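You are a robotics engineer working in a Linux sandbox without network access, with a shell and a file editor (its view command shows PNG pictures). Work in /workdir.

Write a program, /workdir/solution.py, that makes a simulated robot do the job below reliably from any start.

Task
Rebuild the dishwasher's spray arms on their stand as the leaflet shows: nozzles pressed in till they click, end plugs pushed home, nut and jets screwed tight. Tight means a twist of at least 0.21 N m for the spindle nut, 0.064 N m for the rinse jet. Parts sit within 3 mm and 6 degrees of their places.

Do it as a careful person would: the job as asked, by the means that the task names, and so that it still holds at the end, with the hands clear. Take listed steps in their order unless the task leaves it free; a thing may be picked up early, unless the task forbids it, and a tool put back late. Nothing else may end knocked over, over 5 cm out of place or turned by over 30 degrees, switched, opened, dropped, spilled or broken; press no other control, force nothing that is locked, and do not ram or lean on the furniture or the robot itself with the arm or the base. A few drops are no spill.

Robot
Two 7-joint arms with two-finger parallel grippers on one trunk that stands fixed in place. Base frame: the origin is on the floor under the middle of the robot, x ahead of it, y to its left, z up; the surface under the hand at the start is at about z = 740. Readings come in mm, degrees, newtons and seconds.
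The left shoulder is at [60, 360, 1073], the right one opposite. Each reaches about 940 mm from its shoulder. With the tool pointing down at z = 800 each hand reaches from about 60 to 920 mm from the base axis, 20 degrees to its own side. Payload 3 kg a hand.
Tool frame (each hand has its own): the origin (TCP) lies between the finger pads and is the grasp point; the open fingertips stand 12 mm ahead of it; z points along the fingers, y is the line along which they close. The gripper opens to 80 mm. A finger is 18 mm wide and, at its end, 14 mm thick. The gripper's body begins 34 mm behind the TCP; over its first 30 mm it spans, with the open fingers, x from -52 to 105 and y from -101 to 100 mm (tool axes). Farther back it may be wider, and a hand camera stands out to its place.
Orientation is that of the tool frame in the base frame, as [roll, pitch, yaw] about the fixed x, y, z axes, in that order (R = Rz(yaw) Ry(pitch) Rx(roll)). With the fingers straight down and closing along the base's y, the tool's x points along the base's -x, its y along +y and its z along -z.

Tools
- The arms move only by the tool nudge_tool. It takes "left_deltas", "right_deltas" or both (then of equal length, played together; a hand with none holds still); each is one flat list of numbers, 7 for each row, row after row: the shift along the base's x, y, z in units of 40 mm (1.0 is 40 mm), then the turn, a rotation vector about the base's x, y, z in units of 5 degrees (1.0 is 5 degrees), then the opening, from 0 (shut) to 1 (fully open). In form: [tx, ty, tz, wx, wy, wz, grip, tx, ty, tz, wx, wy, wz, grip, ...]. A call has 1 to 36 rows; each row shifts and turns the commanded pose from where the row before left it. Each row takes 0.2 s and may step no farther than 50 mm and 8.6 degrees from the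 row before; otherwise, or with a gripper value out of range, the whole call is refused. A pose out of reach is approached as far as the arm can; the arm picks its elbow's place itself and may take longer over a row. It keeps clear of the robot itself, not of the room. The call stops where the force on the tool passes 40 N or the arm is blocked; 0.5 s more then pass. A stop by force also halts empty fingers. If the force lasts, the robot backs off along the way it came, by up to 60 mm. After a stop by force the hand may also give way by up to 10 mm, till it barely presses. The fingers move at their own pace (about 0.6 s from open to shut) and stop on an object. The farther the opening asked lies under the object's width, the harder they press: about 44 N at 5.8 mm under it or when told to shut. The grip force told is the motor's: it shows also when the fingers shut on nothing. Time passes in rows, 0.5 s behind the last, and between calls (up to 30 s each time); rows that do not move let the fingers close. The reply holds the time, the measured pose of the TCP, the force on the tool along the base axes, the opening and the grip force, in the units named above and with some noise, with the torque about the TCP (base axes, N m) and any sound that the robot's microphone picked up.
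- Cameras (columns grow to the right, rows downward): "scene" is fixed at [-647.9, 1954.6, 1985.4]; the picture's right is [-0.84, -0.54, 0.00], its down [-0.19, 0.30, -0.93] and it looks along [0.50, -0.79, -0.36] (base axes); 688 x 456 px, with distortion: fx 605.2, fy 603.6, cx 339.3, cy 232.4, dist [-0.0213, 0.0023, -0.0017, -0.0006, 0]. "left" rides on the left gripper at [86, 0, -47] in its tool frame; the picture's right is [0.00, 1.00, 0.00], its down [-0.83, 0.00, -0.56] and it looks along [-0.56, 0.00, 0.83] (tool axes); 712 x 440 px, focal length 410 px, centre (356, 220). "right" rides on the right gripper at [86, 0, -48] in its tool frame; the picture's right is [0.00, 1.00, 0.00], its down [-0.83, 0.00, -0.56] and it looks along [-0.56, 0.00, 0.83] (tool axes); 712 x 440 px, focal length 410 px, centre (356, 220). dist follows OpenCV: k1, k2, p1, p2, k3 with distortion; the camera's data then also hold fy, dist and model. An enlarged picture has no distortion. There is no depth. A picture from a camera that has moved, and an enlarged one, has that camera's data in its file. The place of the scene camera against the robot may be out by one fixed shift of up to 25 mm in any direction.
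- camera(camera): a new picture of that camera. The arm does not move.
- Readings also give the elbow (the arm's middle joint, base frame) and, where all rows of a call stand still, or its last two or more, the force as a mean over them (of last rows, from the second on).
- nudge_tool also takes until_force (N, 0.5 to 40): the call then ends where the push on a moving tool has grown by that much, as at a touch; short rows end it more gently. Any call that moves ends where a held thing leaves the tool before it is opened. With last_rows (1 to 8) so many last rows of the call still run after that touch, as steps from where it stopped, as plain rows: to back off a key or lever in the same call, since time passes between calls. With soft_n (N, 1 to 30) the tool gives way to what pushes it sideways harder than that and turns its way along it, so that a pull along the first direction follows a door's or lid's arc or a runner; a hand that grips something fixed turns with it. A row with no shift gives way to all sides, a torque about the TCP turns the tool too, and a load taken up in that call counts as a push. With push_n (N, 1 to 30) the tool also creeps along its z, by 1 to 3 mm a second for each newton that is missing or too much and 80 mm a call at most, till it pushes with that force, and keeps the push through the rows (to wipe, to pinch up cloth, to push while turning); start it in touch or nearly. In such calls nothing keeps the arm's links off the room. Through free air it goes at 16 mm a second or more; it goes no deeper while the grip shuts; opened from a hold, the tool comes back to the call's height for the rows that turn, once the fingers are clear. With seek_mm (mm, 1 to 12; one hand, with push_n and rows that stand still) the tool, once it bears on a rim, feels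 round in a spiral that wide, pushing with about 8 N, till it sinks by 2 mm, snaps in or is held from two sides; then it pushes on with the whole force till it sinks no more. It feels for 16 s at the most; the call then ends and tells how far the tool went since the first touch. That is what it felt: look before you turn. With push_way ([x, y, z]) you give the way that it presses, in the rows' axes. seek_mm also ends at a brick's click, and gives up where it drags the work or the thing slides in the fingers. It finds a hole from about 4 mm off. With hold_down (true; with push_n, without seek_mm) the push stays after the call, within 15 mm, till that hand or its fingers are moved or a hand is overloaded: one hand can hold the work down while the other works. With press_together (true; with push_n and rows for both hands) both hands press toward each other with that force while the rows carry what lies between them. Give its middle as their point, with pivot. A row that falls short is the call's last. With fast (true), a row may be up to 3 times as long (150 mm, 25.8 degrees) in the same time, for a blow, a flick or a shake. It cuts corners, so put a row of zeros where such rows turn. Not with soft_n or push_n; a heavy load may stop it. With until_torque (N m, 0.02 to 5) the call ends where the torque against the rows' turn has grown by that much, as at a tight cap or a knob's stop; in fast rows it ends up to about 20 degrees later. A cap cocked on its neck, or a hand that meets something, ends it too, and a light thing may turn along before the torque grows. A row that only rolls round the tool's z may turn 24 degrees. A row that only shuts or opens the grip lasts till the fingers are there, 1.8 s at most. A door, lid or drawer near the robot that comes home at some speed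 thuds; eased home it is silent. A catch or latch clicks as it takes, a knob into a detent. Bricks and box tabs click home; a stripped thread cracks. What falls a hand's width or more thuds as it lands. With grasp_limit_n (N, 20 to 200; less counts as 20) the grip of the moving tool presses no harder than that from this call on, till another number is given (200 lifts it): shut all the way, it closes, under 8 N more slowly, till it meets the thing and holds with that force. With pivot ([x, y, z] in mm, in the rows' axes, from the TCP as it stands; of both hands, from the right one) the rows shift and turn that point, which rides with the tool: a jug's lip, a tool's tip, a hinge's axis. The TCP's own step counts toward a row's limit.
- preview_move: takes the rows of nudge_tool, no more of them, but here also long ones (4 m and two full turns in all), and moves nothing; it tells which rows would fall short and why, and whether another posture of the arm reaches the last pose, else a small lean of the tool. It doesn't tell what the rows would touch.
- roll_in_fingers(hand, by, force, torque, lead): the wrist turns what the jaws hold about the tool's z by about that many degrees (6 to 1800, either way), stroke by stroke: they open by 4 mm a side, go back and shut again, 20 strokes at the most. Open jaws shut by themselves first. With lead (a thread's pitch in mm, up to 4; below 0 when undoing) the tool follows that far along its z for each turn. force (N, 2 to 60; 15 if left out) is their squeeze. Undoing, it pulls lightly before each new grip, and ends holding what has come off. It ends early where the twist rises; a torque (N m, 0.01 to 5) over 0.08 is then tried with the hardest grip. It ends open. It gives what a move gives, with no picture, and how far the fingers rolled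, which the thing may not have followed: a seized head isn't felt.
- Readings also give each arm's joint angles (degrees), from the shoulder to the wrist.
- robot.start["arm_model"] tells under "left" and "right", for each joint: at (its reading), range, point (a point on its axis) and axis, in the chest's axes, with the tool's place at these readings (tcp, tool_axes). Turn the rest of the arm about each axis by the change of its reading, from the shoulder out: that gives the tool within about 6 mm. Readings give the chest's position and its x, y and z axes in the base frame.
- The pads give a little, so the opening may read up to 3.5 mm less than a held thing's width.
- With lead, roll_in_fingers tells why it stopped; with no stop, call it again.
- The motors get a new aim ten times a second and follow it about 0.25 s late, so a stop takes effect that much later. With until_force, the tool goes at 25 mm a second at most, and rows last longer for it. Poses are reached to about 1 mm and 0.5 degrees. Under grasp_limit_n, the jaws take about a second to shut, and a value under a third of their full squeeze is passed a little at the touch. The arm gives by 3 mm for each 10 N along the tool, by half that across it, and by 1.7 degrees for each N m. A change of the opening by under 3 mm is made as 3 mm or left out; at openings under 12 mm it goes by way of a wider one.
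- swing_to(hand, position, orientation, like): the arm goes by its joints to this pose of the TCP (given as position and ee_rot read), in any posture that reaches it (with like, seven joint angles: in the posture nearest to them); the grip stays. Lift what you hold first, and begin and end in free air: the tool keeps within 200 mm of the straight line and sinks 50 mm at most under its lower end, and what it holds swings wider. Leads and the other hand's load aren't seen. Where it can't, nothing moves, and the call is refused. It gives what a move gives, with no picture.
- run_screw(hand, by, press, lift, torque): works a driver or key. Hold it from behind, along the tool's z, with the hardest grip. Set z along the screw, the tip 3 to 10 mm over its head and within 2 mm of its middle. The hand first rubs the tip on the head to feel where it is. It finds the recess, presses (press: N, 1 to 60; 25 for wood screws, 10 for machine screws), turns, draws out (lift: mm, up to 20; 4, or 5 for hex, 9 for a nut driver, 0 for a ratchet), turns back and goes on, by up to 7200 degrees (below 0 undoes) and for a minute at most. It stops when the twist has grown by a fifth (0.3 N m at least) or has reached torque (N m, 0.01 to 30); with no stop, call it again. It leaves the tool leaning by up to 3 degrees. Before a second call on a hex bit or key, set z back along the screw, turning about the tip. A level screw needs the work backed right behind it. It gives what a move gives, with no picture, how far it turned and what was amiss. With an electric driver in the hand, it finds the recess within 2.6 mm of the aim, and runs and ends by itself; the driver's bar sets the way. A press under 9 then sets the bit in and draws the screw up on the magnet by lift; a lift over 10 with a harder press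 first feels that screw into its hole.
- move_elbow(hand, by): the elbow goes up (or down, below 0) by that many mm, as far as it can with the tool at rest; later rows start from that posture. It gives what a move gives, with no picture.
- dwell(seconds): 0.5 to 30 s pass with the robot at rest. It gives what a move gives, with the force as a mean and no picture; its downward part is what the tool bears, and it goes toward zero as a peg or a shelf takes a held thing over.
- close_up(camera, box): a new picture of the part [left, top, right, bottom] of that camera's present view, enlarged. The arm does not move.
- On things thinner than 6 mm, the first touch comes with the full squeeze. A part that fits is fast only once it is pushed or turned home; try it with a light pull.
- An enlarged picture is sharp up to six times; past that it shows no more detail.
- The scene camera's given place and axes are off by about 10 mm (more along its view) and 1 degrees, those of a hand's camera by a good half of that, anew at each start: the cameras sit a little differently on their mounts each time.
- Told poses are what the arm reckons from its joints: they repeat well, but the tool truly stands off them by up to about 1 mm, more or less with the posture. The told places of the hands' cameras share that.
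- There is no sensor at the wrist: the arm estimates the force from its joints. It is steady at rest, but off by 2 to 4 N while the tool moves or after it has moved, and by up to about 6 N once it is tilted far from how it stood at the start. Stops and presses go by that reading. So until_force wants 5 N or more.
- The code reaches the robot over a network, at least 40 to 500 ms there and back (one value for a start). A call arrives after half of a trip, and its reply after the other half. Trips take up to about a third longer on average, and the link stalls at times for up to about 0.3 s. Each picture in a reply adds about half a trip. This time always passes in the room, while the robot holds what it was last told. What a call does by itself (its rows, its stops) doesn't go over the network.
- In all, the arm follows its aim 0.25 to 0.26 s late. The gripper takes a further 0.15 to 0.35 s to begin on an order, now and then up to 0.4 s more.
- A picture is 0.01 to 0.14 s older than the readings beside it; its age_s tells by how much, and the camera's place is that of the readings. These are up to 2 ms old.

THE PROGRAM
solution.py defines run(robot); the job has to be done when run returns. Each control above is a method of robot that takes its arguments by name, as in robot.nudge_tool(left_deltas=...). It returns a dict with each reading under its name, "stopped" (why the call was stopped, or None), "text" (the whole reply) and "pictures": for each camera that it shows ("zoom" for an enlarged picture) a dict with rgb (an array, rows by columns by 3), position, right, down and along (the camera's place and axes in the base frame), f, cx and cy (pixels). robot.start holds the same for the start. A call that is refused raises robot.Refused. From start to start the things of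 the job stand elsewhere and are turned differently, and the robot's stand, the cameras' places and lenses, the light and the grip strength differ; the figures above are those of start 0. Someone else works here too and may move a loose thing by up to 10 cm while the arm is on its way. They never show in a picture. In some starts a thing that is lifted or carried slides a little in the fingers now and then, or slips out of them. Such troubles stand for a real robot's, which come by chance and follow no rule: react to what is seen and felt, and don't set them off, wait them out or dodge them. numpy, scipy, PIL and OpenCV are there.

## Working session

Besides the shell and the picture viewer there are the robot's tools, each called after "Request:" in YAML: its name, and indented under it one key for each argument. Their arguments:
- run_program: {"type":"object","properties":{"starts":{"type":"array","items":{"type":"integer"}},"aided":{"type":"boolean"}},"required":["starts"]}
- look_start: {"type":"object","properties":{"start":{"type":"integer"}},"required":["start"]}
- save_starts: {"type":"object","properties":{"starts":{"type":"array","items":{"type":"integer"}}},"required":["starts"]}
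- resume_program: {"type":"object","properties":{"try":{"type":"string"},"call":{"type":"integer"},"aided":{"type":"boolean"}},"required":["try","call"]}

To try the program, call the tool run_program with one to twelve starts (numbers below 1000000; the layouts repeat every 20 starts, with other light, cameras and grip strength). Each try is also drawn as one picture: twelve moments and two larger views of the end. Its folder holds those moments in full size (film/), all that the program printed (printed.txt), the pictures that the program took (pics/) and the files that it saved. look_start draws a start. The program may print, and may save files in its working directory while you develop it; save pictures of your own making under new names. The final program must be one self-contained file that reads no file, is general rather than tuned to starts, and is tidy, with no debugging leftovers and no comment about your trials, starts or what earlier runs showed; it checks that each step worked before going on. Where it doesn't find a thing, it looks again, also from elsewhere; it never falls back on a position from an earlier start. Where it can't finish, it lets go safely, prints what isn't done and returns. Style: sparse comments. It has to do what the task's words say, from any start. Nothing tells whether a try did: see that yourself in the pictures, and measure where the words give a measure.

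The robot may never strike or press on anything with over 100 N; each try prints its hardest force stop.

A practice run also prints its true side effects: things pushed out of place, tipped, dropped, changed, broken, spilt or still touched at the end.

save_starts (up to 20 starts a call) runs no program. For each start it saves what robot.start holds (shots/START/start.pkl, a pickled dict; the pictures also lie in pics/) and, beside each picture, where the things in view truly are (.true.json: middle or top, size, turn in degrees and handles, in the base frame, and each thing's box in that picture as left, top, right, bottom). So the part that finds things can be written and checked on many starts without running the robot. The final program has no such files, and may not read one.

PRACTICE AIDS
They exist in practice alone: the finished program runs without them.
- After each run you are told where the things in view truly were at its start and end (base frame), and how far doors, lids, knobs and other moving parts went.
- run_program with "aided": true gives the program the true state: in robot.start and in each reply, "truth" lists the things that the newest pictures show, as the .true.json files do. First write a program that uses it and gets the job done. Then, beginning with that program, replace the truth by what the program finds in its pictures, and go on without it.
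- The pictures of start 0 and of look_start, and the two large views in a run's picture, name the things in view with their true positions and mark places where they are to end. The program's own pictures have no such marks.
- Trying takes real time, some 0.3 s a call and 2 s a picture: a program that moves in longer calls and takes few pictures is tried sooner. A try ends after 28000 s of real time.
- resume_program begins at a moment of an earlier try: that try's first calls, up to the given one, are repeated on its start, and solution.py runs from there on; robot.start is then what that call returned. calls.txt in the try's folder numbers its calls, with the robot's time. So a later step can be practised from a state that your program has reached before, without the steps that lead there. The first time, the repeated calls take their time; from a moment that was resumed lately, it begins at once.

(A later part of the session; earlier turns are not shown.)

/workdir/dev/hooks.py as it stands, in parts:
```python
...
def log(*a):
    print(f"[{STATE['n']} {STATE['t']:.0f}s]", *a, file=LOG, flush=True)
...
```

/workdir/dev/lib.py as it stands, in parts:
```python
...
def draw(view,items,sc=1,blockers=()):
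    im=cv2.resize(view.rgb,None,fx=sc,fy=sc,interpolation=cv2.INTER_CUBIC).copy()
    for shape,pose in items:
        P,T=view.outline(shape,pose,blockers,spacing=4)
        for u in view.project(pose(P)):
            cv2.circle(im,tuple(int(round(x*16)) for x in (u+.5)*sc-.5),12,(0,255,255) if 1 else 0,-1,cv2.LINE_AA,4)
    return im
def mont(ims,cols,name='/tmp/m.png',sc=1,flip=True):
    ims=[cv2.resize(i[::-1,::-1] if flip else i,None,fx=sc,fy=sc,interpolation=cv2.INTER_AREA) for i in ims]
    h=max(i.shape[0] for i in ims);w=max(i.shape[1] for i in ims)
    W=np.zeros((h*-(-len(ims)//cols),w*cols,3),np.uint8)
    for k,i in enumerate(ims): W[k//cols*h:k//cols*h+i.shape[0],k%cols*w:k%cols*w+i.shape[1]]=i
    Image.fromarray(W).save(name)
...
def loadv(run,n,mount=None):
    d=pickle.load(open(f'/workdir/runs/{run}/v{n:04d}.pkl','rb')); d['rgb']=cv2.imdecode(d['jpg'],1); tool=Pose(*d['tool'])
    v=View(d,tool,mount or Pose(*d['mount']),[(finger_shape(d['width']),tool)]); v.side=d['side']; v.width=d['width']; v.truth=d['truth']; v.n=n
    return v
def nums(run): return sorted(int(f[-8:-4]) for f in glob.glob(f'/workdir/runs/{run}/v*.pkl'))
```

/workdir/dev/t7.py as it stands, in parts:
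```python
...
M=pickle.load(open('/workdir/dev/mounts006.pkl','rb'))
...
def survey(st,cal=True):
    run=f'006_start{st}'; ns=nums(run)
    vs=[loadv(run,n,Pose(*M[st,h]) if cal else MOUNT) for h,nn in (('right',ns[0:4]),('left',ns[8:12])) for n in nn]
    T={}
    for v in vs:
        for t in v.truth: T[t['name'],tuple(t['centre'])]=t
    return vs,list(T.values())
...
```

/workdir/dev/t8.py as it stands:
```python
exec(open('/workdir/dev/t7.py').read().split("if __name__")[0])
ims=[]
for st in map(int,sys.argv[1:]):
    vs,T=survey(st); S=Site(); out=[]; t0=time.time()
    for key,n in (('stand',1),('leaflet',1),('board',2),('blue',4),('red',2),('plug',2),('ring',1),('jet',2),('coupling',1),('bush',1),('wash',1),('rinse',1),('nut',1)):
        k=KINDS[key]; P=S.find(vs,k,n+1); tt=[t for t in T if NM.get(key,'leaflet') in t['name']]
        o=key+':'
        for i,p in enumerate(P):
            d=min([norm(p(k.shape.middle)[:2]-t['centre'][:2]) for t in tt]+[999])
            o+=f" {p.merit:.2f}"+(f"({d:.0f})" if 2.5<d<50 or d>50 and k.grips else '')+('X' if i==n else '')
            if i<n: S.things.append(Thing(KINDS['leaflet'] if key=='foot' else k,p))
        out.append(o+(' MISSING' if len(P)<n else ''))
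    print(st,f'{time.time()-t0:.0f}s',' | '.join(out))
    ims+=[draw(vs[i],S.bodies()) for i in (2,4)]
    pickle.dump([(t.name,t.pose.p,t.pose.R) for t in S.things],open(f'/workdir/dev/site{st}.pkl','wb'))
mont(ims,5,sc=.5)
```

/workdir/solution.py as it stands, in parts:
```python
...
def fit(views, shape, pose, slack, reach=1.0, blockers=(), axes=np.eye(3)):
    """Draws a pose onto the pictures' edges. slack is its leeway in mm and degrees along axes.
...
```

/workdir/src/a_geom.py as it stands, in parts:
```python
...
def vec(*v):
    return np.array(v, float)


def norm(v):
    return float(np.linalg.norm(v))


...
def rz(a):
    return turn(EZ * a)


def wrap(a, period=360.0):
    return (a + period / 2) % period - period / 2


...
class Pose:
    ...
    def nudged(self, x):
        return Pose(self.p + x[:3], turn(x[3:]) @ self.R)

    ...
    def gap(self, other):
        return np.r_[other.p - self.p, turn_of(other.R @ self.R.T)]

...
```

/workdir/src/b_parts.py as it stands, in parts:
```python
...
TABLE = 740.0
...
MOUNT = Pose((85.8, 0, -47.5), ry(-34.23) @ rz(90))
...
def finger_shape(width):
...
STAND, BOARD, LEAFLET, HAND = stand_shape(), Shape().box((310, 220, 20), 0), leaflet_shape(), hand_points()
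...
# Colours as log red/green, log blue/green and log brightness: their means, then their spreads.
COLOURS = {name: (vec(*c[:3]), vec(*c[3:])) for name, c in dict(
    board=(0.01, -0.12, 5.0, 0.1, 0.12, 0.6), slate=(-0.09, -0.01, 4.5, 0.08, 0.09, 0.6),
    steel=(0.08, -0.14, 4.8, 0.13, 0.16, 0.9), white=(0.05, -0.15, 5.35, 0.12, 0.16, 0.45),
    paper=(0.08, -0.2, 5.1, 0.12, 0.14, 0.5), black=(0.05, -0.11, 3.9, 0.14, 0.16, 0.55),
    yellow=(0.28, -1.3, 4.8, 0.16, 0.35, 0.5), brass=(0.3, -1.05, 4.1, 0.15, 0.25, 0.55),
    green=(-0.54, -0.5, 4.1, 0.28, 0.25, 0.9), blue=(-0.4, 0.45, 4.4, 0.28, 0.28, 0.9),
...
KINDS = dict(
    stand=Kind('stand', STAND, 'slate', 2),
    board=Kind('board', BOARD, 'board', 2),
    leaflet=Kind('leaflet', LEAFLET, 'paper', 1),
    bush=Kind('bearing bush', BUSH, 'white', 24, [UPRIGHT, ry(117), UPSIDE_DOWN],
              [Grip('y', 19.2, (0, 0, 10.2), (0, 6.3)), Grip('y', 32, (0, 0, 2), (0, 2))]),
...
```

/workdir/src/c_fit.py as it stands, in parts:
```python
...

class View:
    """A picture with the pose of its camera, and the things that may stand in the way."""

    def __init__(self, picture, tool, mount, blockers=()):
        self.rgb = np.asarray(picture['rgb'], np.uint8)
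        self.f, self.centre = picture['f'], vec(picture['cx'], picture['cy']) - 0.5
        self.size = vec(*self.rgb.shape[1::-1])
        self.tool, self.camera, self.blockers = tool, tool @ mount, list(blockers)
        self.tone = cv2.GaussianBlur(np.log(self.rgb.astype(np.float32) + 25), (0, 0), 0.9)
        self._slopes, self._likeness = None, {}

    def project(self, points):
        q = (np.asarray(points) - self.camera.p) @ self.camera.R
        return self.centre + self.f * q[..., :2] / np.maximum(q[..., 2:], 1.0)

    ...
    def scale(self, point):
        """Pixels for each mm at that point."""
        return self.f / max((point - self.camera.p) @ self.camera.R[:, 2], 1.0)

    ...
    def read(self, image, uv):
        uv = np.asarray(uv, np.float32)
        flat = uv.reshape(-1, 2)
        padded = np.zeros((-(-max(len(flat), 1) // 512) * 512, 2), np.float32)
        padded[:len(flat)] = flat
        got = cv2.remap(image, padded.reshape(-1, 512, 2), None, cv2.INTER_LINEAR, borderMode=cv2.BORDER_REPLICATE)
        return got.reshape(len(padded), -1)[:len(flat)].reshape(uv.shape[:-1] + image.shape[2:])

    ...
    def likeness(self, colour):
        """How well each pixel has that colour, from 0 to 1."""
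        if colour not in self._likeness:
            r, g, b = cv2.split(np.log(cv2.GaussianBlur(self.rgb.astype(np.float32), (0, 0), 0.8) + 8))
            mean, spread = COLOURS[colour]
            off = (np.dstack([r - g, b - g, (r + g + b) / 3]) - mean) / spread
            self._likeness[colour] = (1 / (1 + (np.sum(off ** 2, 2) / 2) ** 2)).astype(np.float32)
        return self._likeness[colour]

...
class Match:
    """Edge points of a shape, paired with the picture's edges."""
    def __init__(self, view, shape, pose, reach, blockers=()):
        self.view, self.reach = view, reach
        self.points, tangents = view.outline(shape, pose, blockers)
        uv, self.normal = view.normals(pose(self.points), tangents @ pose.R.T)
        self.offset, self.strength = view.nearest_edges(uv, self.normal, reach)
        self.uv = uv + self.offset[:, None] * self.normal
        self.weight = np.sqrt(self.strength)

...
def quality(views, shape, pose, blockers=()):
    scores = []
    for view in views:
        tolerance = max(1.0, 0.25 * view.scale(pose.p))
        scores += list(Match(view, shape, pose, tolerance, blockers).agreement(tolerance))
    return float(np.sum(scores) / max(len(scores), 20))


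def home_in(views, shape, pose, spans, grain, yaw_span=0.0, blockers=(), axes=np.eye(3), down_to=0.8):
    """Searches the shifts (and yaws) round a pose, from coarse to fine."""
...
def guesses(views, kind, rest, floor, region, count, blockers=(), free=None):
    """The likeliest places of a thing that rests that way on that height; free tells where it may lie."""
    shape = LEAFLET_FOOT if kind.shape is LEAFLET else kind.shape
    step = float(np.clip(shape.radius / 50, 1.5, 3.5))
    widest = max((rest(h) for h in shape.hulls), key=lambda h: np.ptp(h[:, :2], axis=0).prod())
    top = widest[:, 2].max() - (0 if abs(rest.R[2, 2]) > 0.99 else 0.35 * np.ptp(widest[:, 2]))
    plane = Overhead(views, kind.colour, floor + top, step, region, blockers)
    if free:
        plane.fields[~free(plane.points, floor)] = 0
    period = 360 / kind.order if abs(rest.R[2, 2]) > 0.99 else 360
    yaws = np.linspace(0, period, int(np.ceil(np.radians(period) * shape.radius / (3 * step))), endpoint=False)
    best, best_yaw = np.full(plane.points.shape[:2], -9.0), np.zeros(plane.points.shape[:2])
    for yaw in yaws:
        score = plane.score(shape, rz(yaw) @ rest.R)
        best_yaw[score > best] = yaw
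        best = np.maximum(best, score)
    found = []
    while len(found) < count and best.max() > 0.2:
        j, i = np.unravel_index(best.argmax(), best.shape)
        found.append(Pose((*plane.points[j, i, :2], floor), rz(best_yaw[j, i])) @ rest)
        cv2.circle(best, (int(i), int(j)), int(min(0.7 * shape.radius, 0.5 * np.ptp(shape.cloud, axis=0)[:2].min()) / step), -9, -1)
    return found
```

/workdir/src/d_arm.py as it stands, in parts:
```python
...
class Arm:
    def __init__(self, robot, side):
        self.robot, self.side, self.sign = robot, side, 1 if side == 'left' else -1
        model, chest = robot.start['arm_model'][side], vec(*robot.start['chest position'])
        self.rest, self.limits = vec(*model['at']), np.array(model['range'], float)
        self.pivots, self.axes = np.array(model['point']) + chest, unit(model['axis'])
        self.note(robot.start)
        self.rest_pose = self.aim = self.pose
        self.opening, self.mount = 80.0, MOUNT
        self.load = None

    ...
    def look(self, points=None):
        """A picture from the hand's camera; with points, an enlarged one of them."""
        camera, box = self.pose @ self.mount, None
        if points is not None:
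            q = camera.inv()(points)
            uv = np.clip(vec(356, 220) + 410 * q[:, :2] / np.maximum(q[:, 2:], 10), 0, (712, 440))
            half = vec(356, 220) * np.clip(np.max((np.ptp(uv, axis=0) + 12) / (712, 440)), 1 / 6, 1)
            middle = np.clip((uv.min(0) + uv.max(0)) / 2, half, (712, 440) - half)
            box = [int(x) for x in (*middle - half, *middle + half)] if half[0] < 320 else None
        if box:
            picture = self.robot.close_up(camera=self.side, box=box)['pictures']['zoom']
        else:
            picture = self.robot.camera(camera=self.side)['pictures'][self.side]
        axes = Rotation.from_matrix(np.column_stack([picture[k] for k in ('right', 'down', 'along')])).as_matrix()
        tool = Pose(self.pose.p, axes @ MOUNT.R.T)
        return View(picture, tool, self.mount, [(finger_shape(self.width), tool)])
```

```bash
cd /workdir && cat > /tmp/a.py <<'E'
exec(open('/workdir/dev/t7.py').read().split("if __name__")[0])
run='006_start8'; ns=nums(run); ims=[]
for h,nn in (('right',ns[4:8]),('left',ns[12:16])):
  for n in nn:
    v=loadv(run,n,Pose(*M[8,h])); t=[t for t in v.truth if 'stand' in t['name']][0]
    P=Pose((*t['centre'][:2],740),rz(t['yaw'])); p,q=fit([v],STAND,P,[3,3,3,1,1,1],2)
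    print(n,t['centre'],t['yaw'],P.gap(p),q); ims.append(draw(v,[(STAND,P)]))
mont(ims,4,sc=.62)
vs,T=survey(8)
P=Pose([629.67,-268.98,740],rz(17.94))
for v in vs[:4]:
    p=home_in([v],BOARD,P,(8,8,8),2,2); p,q=fit([v],BOARD,p,[3,3,3,1,1,1],2); print(P.gap(p),q)
E
python3 /tmp/a.py; grep nudge runs/006_start8/log.txt | cut -c1-200 | head -12
```

```text
13 [626.0, 66.0, 793.0] -165.0 [ 1.42 -0.47 -0.05  0.21  0.05  0.41] 0.7159586998295286
15 [626.0, 66.0, 793.0] -165.0 [ 1.01 -0.42  0.8  -0.06 -0.08  0.55] 0.7738347960142814
17 [626.0, 66.0, 793.0] -165.0 [ 1.21 -0.41  0.09 -0.24 -0.06  0.56] 0.7938871652010868
19 [626.0, 66.0, 793.0] -165.0 [ 0.59  0.56  0.51 -0.24 -0.09  0.65] 0.7682418397614168
31 [626.0, 66.0, 793.0] -165.0 [-1.43 -0.17 -1.33 -0.01 -0.05 -0.43] 0.739716296380457
33 [626.0, 66.0, 793.0] -165.0 [-1.4  -0.31 -1.28  0.15  0.11 -0.61] 0.7610755772678692
35 [626.0, 66.0, 793.0] -165.0 [-1.24 -0.11 -1.26  0.25  0.13 -0.65] 0.7110014353160867
37 [626.0, 66.0, 793.0] -165.0 [-1.32 -0.91 -1.62  0.1   0.02 -0.61] 0.7648899371014221
[ 1.74  0.84  1.11  0.27 -0.19  0.13] 0.6925613750914121
[-0.33 -2.28  1.23  0.01  0.06  0.3 ] 0.9100327325448588
[ 4.88 -0.55  0.38 -0.22 -0.06  0.25] 0.792876598593311
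[ 4.31  1.42 -0.59 -0.1  -0.1   0.19] 0.800970467451696
[1 2s]   . nudge_tool {'right_deltas': 5} [562.4, -151.1, 1060.0] [-179.8, 0.1, -179.9] F[0.3, 0.2, -0.5] T[0.14, 0.19, -0.03] w80.1 g0.1 q[18, 0, 5, 120, 0, 60, 23] head pan, tilt: [1.7, 47.1]
[2 3s]   . nudge_tool {'left_deltas': 3} [520.7, 253.3, 1060.3] [179.8, -0.1, 179.9] F[-0.2, 0.7, 0.3] T[-0.03, 0.1, 0.09] w80.1 g0.1 q[8, -12, 5, 134, 1, 58, 12] head pan, tilt: [1.7, 47.1]
[3 6s]   . nudge_tool {'left_deltas': 9} [400.0, 480.4, 1050.5] [179.8, -0.2, 179.8] F[0.8, 0.7, 0.3] T[0.04, 0.14, 0.06] w80.1 g0.0 q[-6, -33, -13, 153, -8, 60, -13] head pan, tilt: [1.7, 47.1]
[4 9s]   . nudge_tool {'right_deltas': 8} [520.4, -380.2, 1059.9] [179.9, -25.0, -179.9] F[2.7, -0.3, 0.9] T[0.08, 0.36, 0.12] w80.1 g0.1 q[5, 1, -8, 116, -1, 88, -2] head pan, tilt: [1.7, 47.1]
[6 12s]   . nudge_tool {'right_deltas': 5} [630.0, -359.9, 1060.3] [179.9, -7.9, -180.0] F[1.0, 0.1, 1.2] T[0.06, 0.18, 0.03] w80.1 g0.0 q[6, 9, -6, 107, 1, 72, -1] head pan, tilt: [1.7, 47.1]
[8 15s]   . nudge_tool {'right_deltas': 9} [600.0, -109.7, 1059.7] [-179.8, -7.9, 179.9] F[0.6, 0.3, 0.2] T[0.17, 0.08, -0.01] w80.1 g0.0 q[20, 13, 5, 102, 2, 72, 24] head pan, tilt: [1.7, 47.1]
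[10 18s]   . nudge_tool {'right_deltas': 5} [509.8, -110.0, 1060.3] [-179.9, -24.9, 179.8] F[2.6, -0.3, 0.2] T[0.2, 0.2, -0.01] w80.1 g0.0 q[19, 9, 6, 107, 10, 87, 23] head pan, tilt: [1.7, 47.1]
[12 22s]   . nudge_tool {'right_deltas': 9} [591.9, 40.5, 967.4] [-179.8, -10.1, -143.0] F[0.7, -0.3, 0.1] T[0.19, 0.02, -0.09] w80.1 g0.0 q[28, 33, 12, 86, -6, 72, 4] head pan, tilt: [1.7, 47.1]
[14 26s]   . nudge_tool {'right_deltas': 12} [582.7, 89.5, 916.3] [179.9, 0.0, 152.0] F[0.3, -0.2, 0.2] T[0.09, 0.18, -0.15] w80.1 g0.0 q[39, 34, 2, 93, -1, 53, 69] head pan, tilt: [1.7, 47.1]
[16 32s]   . nudge_tool {'right_deltas': 21} [636.3, 17.3, 915.8] [-180.0, -0.1, -78.0] F[-0.1, 0.6, 1.1] T[0.09, 0.01, -0.06] w80.1 g0.0 q[14, 36, 23, 93, -16, 54, -59] head pan, tilt: [1.7, 47.1]
[18 36s]   . nudge_tool {'right_deltas': 12} [544.9, 4.7, 911.1] [-179.9, 14.9, -143.1] F[0.7, 0.5, 0.8] T[0.09, 0.13, -0.06] w80.1 g0.0 q[24, 18, 12, 126, -10, 22, 7] head pan, tilt: [1.7, 47.1]
[20 39s]   . nudge_tool {'right_deltas': 6} [543.7, 3.9, 1030.9] [-179.9, 14.9, -143.1] F[0.5, 0.4, 0.3] T[0.05, 0.04, -0.08] w80.1 g0.0 q[22, 6, 15, 122, -3, 37, 2] head pan, tilt: [1.7, 47.1]
```

View /tmp/m.png

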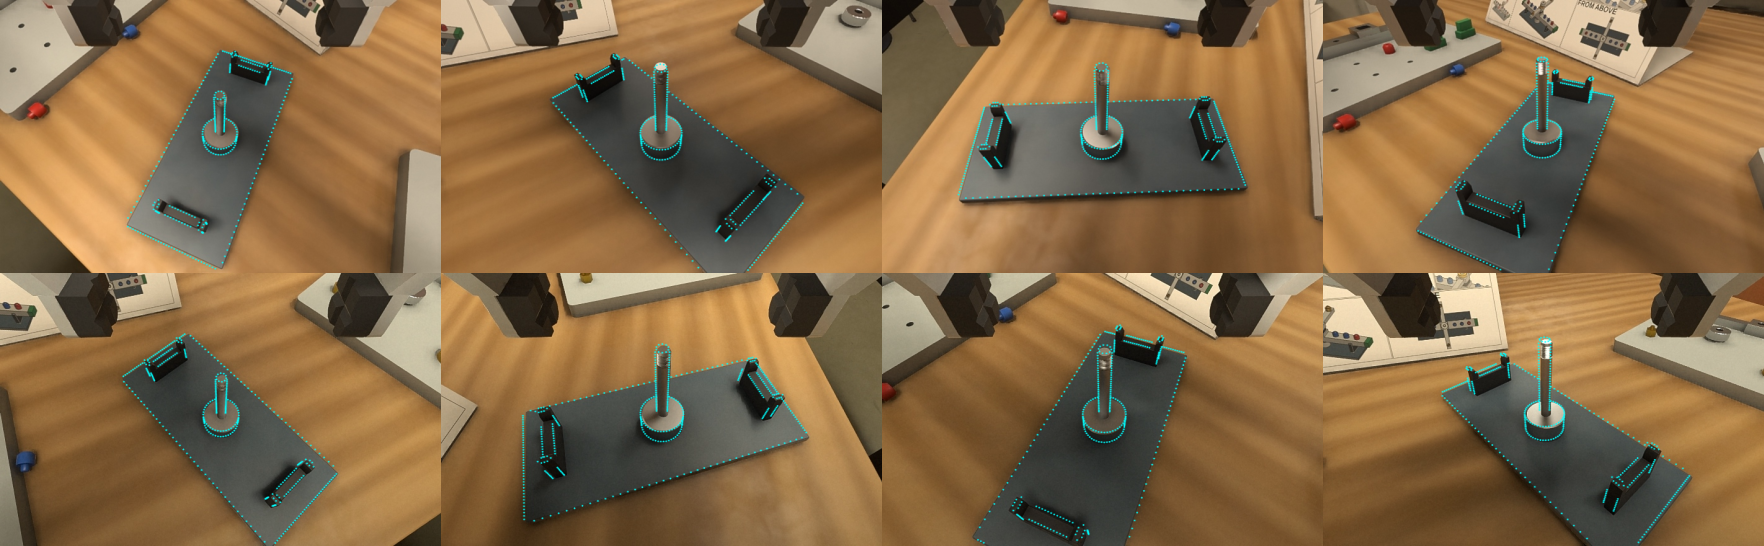

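```bash
cd /workdir && cat >> src/c_fit.py <<'E'


def find_mount(views, poses):
    """Where the camera sits on the hand, from the stand's pose in each view and from the open fingers.

    Gives the mount, the stand's pose and by how many mm the views disagree."""
    stand = Pose((*poses[0].p[:2], TABLE), rz(poses[0].yaw))
    matches, fingers, x = [Match(v, STAND, p, 1.5) for v, p in zip(views, poses)], [], np.zeros(15)
    leeway = vec(30, 30, 30, 3, 3, 3, 99, 99, 0.5, 0.2, 0.2, 99, 0.6, 0.6, 0.6)

    def misses(y):
        for view in views:
            view.camera = view.tool @ MOUNT.nudged(y[:6])
        return np.concatenate([0.3 * m.weight * m.misses(stand.nudged(y[6:12])) for m in matches] + [y / leeway] +
                              [0.2 * m.weight * m.misses(m.view.tool @ Pose(y[12:])) for m in fingers])

    for reach in (7, 3, 1.5, None):
        x = least_squares(misses, x, loss='soft_l1', f_scale=0.2).x
        misses(x)
        if reach:
            fingers = [Match(v, v.blockers[0][0], v.tool @ Pose(x[12:]), reach) for v in views]
    stand = stand.nudged(x[6:12])
    scatter = max(np.sqrt(np.average(m.misses(stand) ** 2, weights=m.weight + 1e-6)) / m.view.scale(stand.p) for m in matches)
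    return MOUNT.nudged(x[:6]), stand, scatter, x
E
cat > dev/t6.py <<'E'
exec(open('/workdir/dev/lib.py').read())
def tr(v,name): return [t for t in v.truth if t['name']==name]
out={}
for st in (0,2,3,5,7,8,10,13,14,16):
    run=f'006_start{st}'; ns=nums(run)
    for h,nn in (('right',ns[4:8]),('left',ns[12:16])):
        t0=time.time()
        vs=[loadv(run,n,MOUNT) for n in nn]; ps_=[];qs=[]
        for v in vs:
            t=tr(v,'spray arm stand')[0]; P=Pose((*t['centre'][:2],740),rz(t['yaw']))
            p=home_in([v],STAND,P,(24,24,24),4,1.5)
            p,q=fit([v],STAND,p,[3,3,3,1,1,1],1.5); ps_.append(p); qs.append(q)
        M,S,sc,x=find_mount(vs,ps_)
        per=np.array([S.gap(fit([v],STAND,S,[3,3,3,0,0,0],1)[0])[:3] for v in vs])
        v=vs[0]; l=np.log(v.rgb[::4,::4]+8.); c=np.c_[(l[...,0]-l[...,1]).ravel(),(l[...,2]-l[...,1]).ravel()]
        wood=np.median(c[(c[:,0]>.1)&(c[:,0]<.5)&(c[:,1]<-.35)&(c[:,1]>-.95)],0)
        l=np.log(v.read(v.rgb,v.project(S(KINDS['stand'].core)))+8.); sl=np.median(np.c_[l[:,0]-l[:,1],l[:,2]-l[:,1]],0)
        print(st,h,'M',x[:6],'S',S.p-[*t['centre'][:2],740],round(wrap(S.yaw-t['yaw']),2),'per',np.abs(per).max(0),'fing',x[12:],round(sc,2),wood,sl,sl-wood)
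        out[st,h]=(M.p,M.R)
pickle.dump(out,open('/workdir/dev/mounts006.pkl','wb'))
E
python3 dev/t6.py
```

```text
0 right M [ 1.48  0.73 -9.   -0.07 -0.35 -0.19] S [-0.4   0.43 -0.6 ] -0.18 per [0.14 0.46 0.58] fing [0.52 0.24 0.07] 0.67 [ 0.34 -0.49] [-0.01 -0.03] [-0.35  0.46]
0 left M [-2.64  0.62  1.39 -0.06  0.01 -0.29] S [-0.27  0.13 -0.11] -0.34 per [0.13 0.3  0.4 ] fing [ 0.62 -0.07  0.14] 0.58 [ 0.31 -0.49] [-0.04 -0.03] [-0.35  0.47]
2 right M [11.43  4.22 -8.6  -0.13  0.08  0.43] S [-0.17 -0.31 -0.  ] 0.21 per [0.12 0.38 0.34] fing [ 0.83 -0.45 -0.18] 0.64 [ 0.25 -0.46] [-0.09  0.  ] [-0.34  0.46]
2 left M [ 4.36  0.42  4.44 -0.61 -0.14  0.08] S [-0.72  0.48  0.19] -0.27 per [0.2  0.18 0.46] fing [ 1.05  0.01 -0.  ] 0.55 [ 0.33 -0.51] [-0.01 -0.03] [-0.34  0.48]
3 right M [-8.87 -5.66 14.52 -0.09 -0.1  -0.86] S [ 0.24  0.39 -0.61] 0.15 per [0.17 0.25 0.29] fing [ 0.75  0.16 -0.  ] 0.63 [ 0.32 -0.52] [-0.01 -0.06] [-0.33  0.46]
3 left M [-8.32  0.08  7.91 -0.04  0.3  -0.33] S [ 0.19  0.06 -0.21] 0.03 per [0.14 0.15 0.09] fing [ 0.62 -0.03  0.  ] 0.46 [ 0.22 -0.45] [-0.13  0.01] [-0.35  0.47]
5 right M [ 2.43 -2.4  -6.02 -0.2  -0.21 -0.26] S [ 0.33 -0.03 -0.11] -0.19 per [0.2  0.23 0.49] fing [ 0.5  -0.11 -0.17] 0.73 [ 0.27 -0.49] [-0.07 -0.03] [-0.34  0.46]
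5 left M [-8.77 -0.84  5.88  0.47 -0.14 -0.19] S [ 0.07 -0.33 -0.09] -0.4 per [0.1  0.19 0.08] fing [ 0.65 -0.08 -0.02] 0.47 [ 0.25 -0.49] [-0.1  -0.02] [-0.35  0.47]
7 right M [-5.11  0.99  9.58 -0.24 -0.11  0.47] S [-1.18 -0.44 -0.41] 0.03 per [0.12 0.09 0.29] fing [ 1.15  0.14 -0.  ] 0.59 [ 0.27 -0.5 ] [-0.07 -0.03] [-0.34  0.47]
7 left M [ 0.1  -4.56 -6.52  0.77 -0.17 -0.61] S [-0.38 -0.73  0.05] -0.07 per [0.21 0.22 0.4 ] fing [ 0.61 -0.06 -0.34] 0.65 [ 0.26 -0.49] [-0.09 -0.02] [-0.35  0.47]
8 right M [ 4.33 -2.34 -2.86  0.06  0.01 -0.5 ] S [ 1.09 -0.36  0.04] 0.06 per [0.37 0.95 0.38] fing [ 0.13 -0.75 -0.23] 1.04 [ 0.33 -0.5 ] [-0.01 -0.05] [-0.34  0.46]
8 left M [-7.77  1.26 -0.87  0.03 -0.03  0.21] S [-1.48 -0.33 -1.1 ] -0.53 per [0.26 0.52 0.42] fing [ 0.57  0.08 -0.32] 0.55 [ 0.31 -0.53] [-0.04 -0.07] [-0.34  0.46]
10 right M [ -3.91 -15.69   6.61  -0.18   0.44   0.07] S [ 0.18  0.66 -0.16] 0.42 per [0.06 0.09 0.07] fing [ 0.66 -0.2   0.  ] 0.49 [ 0.26 -0.51] [-0.08 -0.03] [-0.34  0.47]
10 left M [ 3.86 -0.56 -0.45 -0.42  0.05 -0.41] S [ 0.28 -0.08 -0.07] 0.26 per [0.2  0.2  0.19] fing [ 0.43 -0.1  -0.  ] 0.5 [ 0.26 -0.48] [-0.08 -0.01] [-0.34  0.47]
13 right M [ 2.37 -2.45  2.33  0.57  0.27  0.29] S [-1.27 -0.66 -0.32] 0.0 per [0.07 0.18 0.4 ] fing [0.84 0.15 0.  ] 0.54 [ 0.26 -0.46] [-0.09 -0.01] [-0.35  0.45]
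13 left M [ 1.52 -2.04 -7.26 -0.22 -0.19  0.76] S [-0.26 -0.63  0.26] 0.11 per [0.04 0.24 0.16] fing [ 0.6   0.06 -0.12] 0.62 [ 0.24 -0.49] [-0.09 -0.03] [-0.33  0.47]
14 right M [-3.36  1.25  2.93  0.03 -0.04  0.06] S [-0.22  0.03 -0.14] 0.34 per [0.21 0.1  0.28] fing [ 0.74  0.25 -0.05] 0.56 [ 0.28 -0.49] [-0.07 -0.02] [-0.35  0.46]
14 left M [ -0.64  -0.   -10.89   0.3    0.24  -0.31] S [ 0.71 -0.26  0.05] 0.52 per [0.67 0.37 0.28] fing [ 0.56 -0.46  0.18] 0.72 [ 0.26 -0.47] [-0.08 -0.01] [-0.34  0.46]
16 right M [ 4.57  5.98 -5.85  0.18  0.19  0.34] S [ 0.51  0.46 -0.14] -0.04 per [0.17 0.12 0.11] fing [ 0.64  0.23 -0.31] 0.66 [ 0.26 -0.48] [-0.08 -0.02] [-0.34  0.47]
16 left M [-0.68 -3.46 -8.58  0.11  0.2   0.55] S [ 0.22  0.25 -0.25] 0.29 per [0.09 0.23 0.22] fing [ 0.75 -0.15 -0.03] 0.48 [ 0.25 -0.49] [-0.09 -0.03] [-0.33  0.46]
```

```bash
cd /workdir && python3 - <<'E'
p='src/c_fit.py'; s=open(p).read()
s=s.replace('''    def __init__(self, picture, tool, mount, blockers=()):
        self.rgb = np.asarray(picture['rgb'], np.uint8)
''','''    def __init__(self, picture, tool, mount, blockers=(), cast=None):
        self.rgb = np.asarray(picture['rgb'], np.uint8)
        self.cast = colour_cast(self.rgb) if cast is None else cast
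''')
s=s.replace('''            r, g, b = cv2.split(np.log(cv2.GaussianBlur(self.rgb.astype(np.float32), (0, 0), 0.8) + 8))
            mean, spread = COLOURS[colour]
            off = (np.dstack([r - g, b - g, (r + g + b) / 3]) - mean) / spread
''','''            mean, spread = COLOURS[colour]
            off = (hues(cv2.GaussianBlur(self.rgb, (0, 0), 0.8)) - self.cast - mean) / spread
''')
s=s.replace('''class View:''','''def hues(rgb):
    r, g, b = cv2.split(np.log(rgb.astype(np.float32) + 8))
    return np.dstack([r - g, b - g, (r + g + b) / 3])


def colour_cast(rgb):
    """How far a camera's colours are off, judged by the bench's wood."""
    off = hues(rgb[::4, ::4]).reshape(-1, 3) - WOOD
    wood = (np.abs(off) < vec(0.2, 0.18, 1.0)).all(1)
    return np.median(off[wood], 0) * vec(1, 1, 0) if wood.mean() > 0.1 else np.zeros(3)


class View:''')
s=s.replace("tolerance = max(1.0, 0.25 * view.scale(pose.p))","tolerance = max(1.0, (0.25 if norm(view.tool.p - views[0].tool.p) + norm(view.tool.p - views[-1].tool.p) < 5 else 1.5) * view.scale(pose.p))")
s=s.replace("    return MOUNT.nudged(x[:6]), stand, scatter, x","    return MOUNT.nudged(x[:6]), stand, scatter")
s=s.replace("best.max() > 0.2","best.max() > 0.1")
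open(p,'w').write(s)
p='src/b_parts.py'; s=open(p).read()
s=s.replace("COLOURS = {","WOOD = vec(0.27, -0.49, 4.7)\nCOLOURS = {")
s=s.replace("board=(0.01, -0.12, 5.0, 0.1, 0.12, 0.6), slate=(-0.09, -0.01, 4.5, 0.08, 0.09, 0.6)","board=(0.0, -0.11, 5.0, 0.08, 0.1, 0.6), slate=(-0.08, -0.02, 4.4, 0.08, 0.09, 0.7)")
open(p,'w').write(s)
p='src/d_arm.py'; s=open(p).read()
s=s.replace("self.opening, self.mount = 80.0, MOUNT","self.opening, self.mount, self.cast = 80.0, MOUNT, None")
s=s.replace("[(finger_shape(self.width), tool)])","[(finger_shape(self.width), tool)], self.cast)")
open(p,'w').write(s)
E
sed -i 's/M,S,sc,x=find_mount(vs,ps_)/M,S,sc=find_mount(vs,ps_); x=np.zeros(15)/' dev/t6.py
(python3 dev/t8.py 0 2 3 5 7 > /tmp/o1; cp /tmp/m.png /tmp/m1.png) & sleep 5; python3 dev/t8.py 8 10 13 14 16; wait; cat /tmp/o1
```

```text
8 39s stand: 0.64 | leaflet: 0.49 | board: 0.81 0.61 0.39X | blue: 0.78 0.76 0.71 0.69 | red: 0.72 0.71 | plug: 0.77 0.77 | ring: 0.68 | jet: 0.54(62) 0.50 | coupling: 0.70(3) 0.55(795)X | bush: 0.65(3) | wash: 0.71 | rinse: 0.64(4) | nut: 0.61
10 43s stand: 0.72 | leaflet: 0.82 | board: 0.80 0.79 | blue: 0.71 0.71 0.71 0.60 | red: 0.67 0.66 | plug: 0.74 0.73 | ring: 0.74 | jet: 0.64 0.59 | coupling: 0.77 0.52(732)X | bush: 0.69 | wash: 0.70 | rinse: 0.71 | nut: 0.66
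13 42s stand: 0.78 | leaflet: 0.70 | board: 0.79 0.78 | blue: 0.74 0.72 0.67 0.60 | red: 0.71 0.70 | plug: 0.74 0.72 | ring: 0.83 | jet: 0.64 0.60 | coupling: 0.81 0.52(629)X | bush: 0.72 | wash: 0.74 | rinse: 0.69 0.38(166)X | nut: 0.71
14 44s stand: 0.76 | leaflet: 0.67 0.65X | board: 0.79 0.77 | blue: 0.78 0.78 0.77 0.77 | red: 0.76 0.70 | plug: 0.82 0.80 | ring: 0.78 | jet: 0.61 0.60(60) | coupling: 0.78 0.50(746)X | bush: 0.69 | wash: 0.74 | rinse: 0.69 | nut: 0.72
16 44s stand: 0.78 | leaflet: 0.77 | board: 0.85 0.84 0.47X | blue: 0.77 0.68 0.64 MISSING | red: 0.75 0.74 | plug: 0.79 0.78 | ring: 0.81 | jet: 0.63(60) 0.62 | coupling: 0.78 0.43(785)X | bush: 0.38(168) | wash: 0.78 0.41(842)X | rinse: 0.75 | nut: 0.61(167)
0 39s stand: 0.78 | leaflet: 0.84(45) 0.58X | board: 0.83 0.82 | blue: 0.75 0.73 0.66 0.56(3) | red: 0.72 0.68 | plug: 0.77 0.77 | ring: 0.76 | jet: 0.56 0.53 | coupling: 0.75 0.56(710)X | bush: 0.64 0.38(134)X | wash: 0.79 0.37(781)X | rinse: 0.63 | nut: 0.64
2 44s stand: 0.76 | leaflet: 0.66 | board: 0.82 0.74 | blue: 0.74 0.73 0.73 0.71 | red: 0.74 0.71 | plug: 0.81 0.78 | ring: 0.77 | jet: 0.68 0.65(61) | coupling: 0.75 0.50(797)X | bush: 0.70 | wash: 0.75 0.39(827)X | rinse: 0.70 | nut: 0.67
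3 41s stand: 0.79 | leaflet: 0.80 0.51X | board: 0.84 0.83 | blue: 0.78 0.78 0.75 0.62(3) | red: 0.78 0.69 | plug: 0.77 0.75 | ring: 0.77 | jet: 0.62(60) 0.60 | coupling: 0.84 0.49(659)X | bush: 0.72 | wash: 0.71 | rinse: 0.78 | nut: 0.74
5 44s stand: 0.75 | leaflet: 0.68 | board: 0.81 0.79 0.42X | blue: 0.78 0.75 0.72 0.71 | red: 0.77 0.73 | plug: 0.78 0.76 | ring: 0.75 | jet: 0.62(59) 0.56 | coupling: 0.75 0.56(701)X | bush: 0.68 | wash: 0.76 0.43(779)X | rinse: 0.65 | nut: 0.65
7 46s stand: 0.76 | leaflet: 0.63 | board: 0.83 0.81 0.39X | blue: 0.74 0.74 0.72(4) 0.68 | red: 0.73 0.67 | plug: 0.79 0.77 | ring: 0.81 | jet: 0.60(60) 0.58 | coupling: 0.80 0.51(706)X | bush: 0.70 | wash: 0.77 | rinse: 0.67 0.41(168)X | nut: 0.71
```

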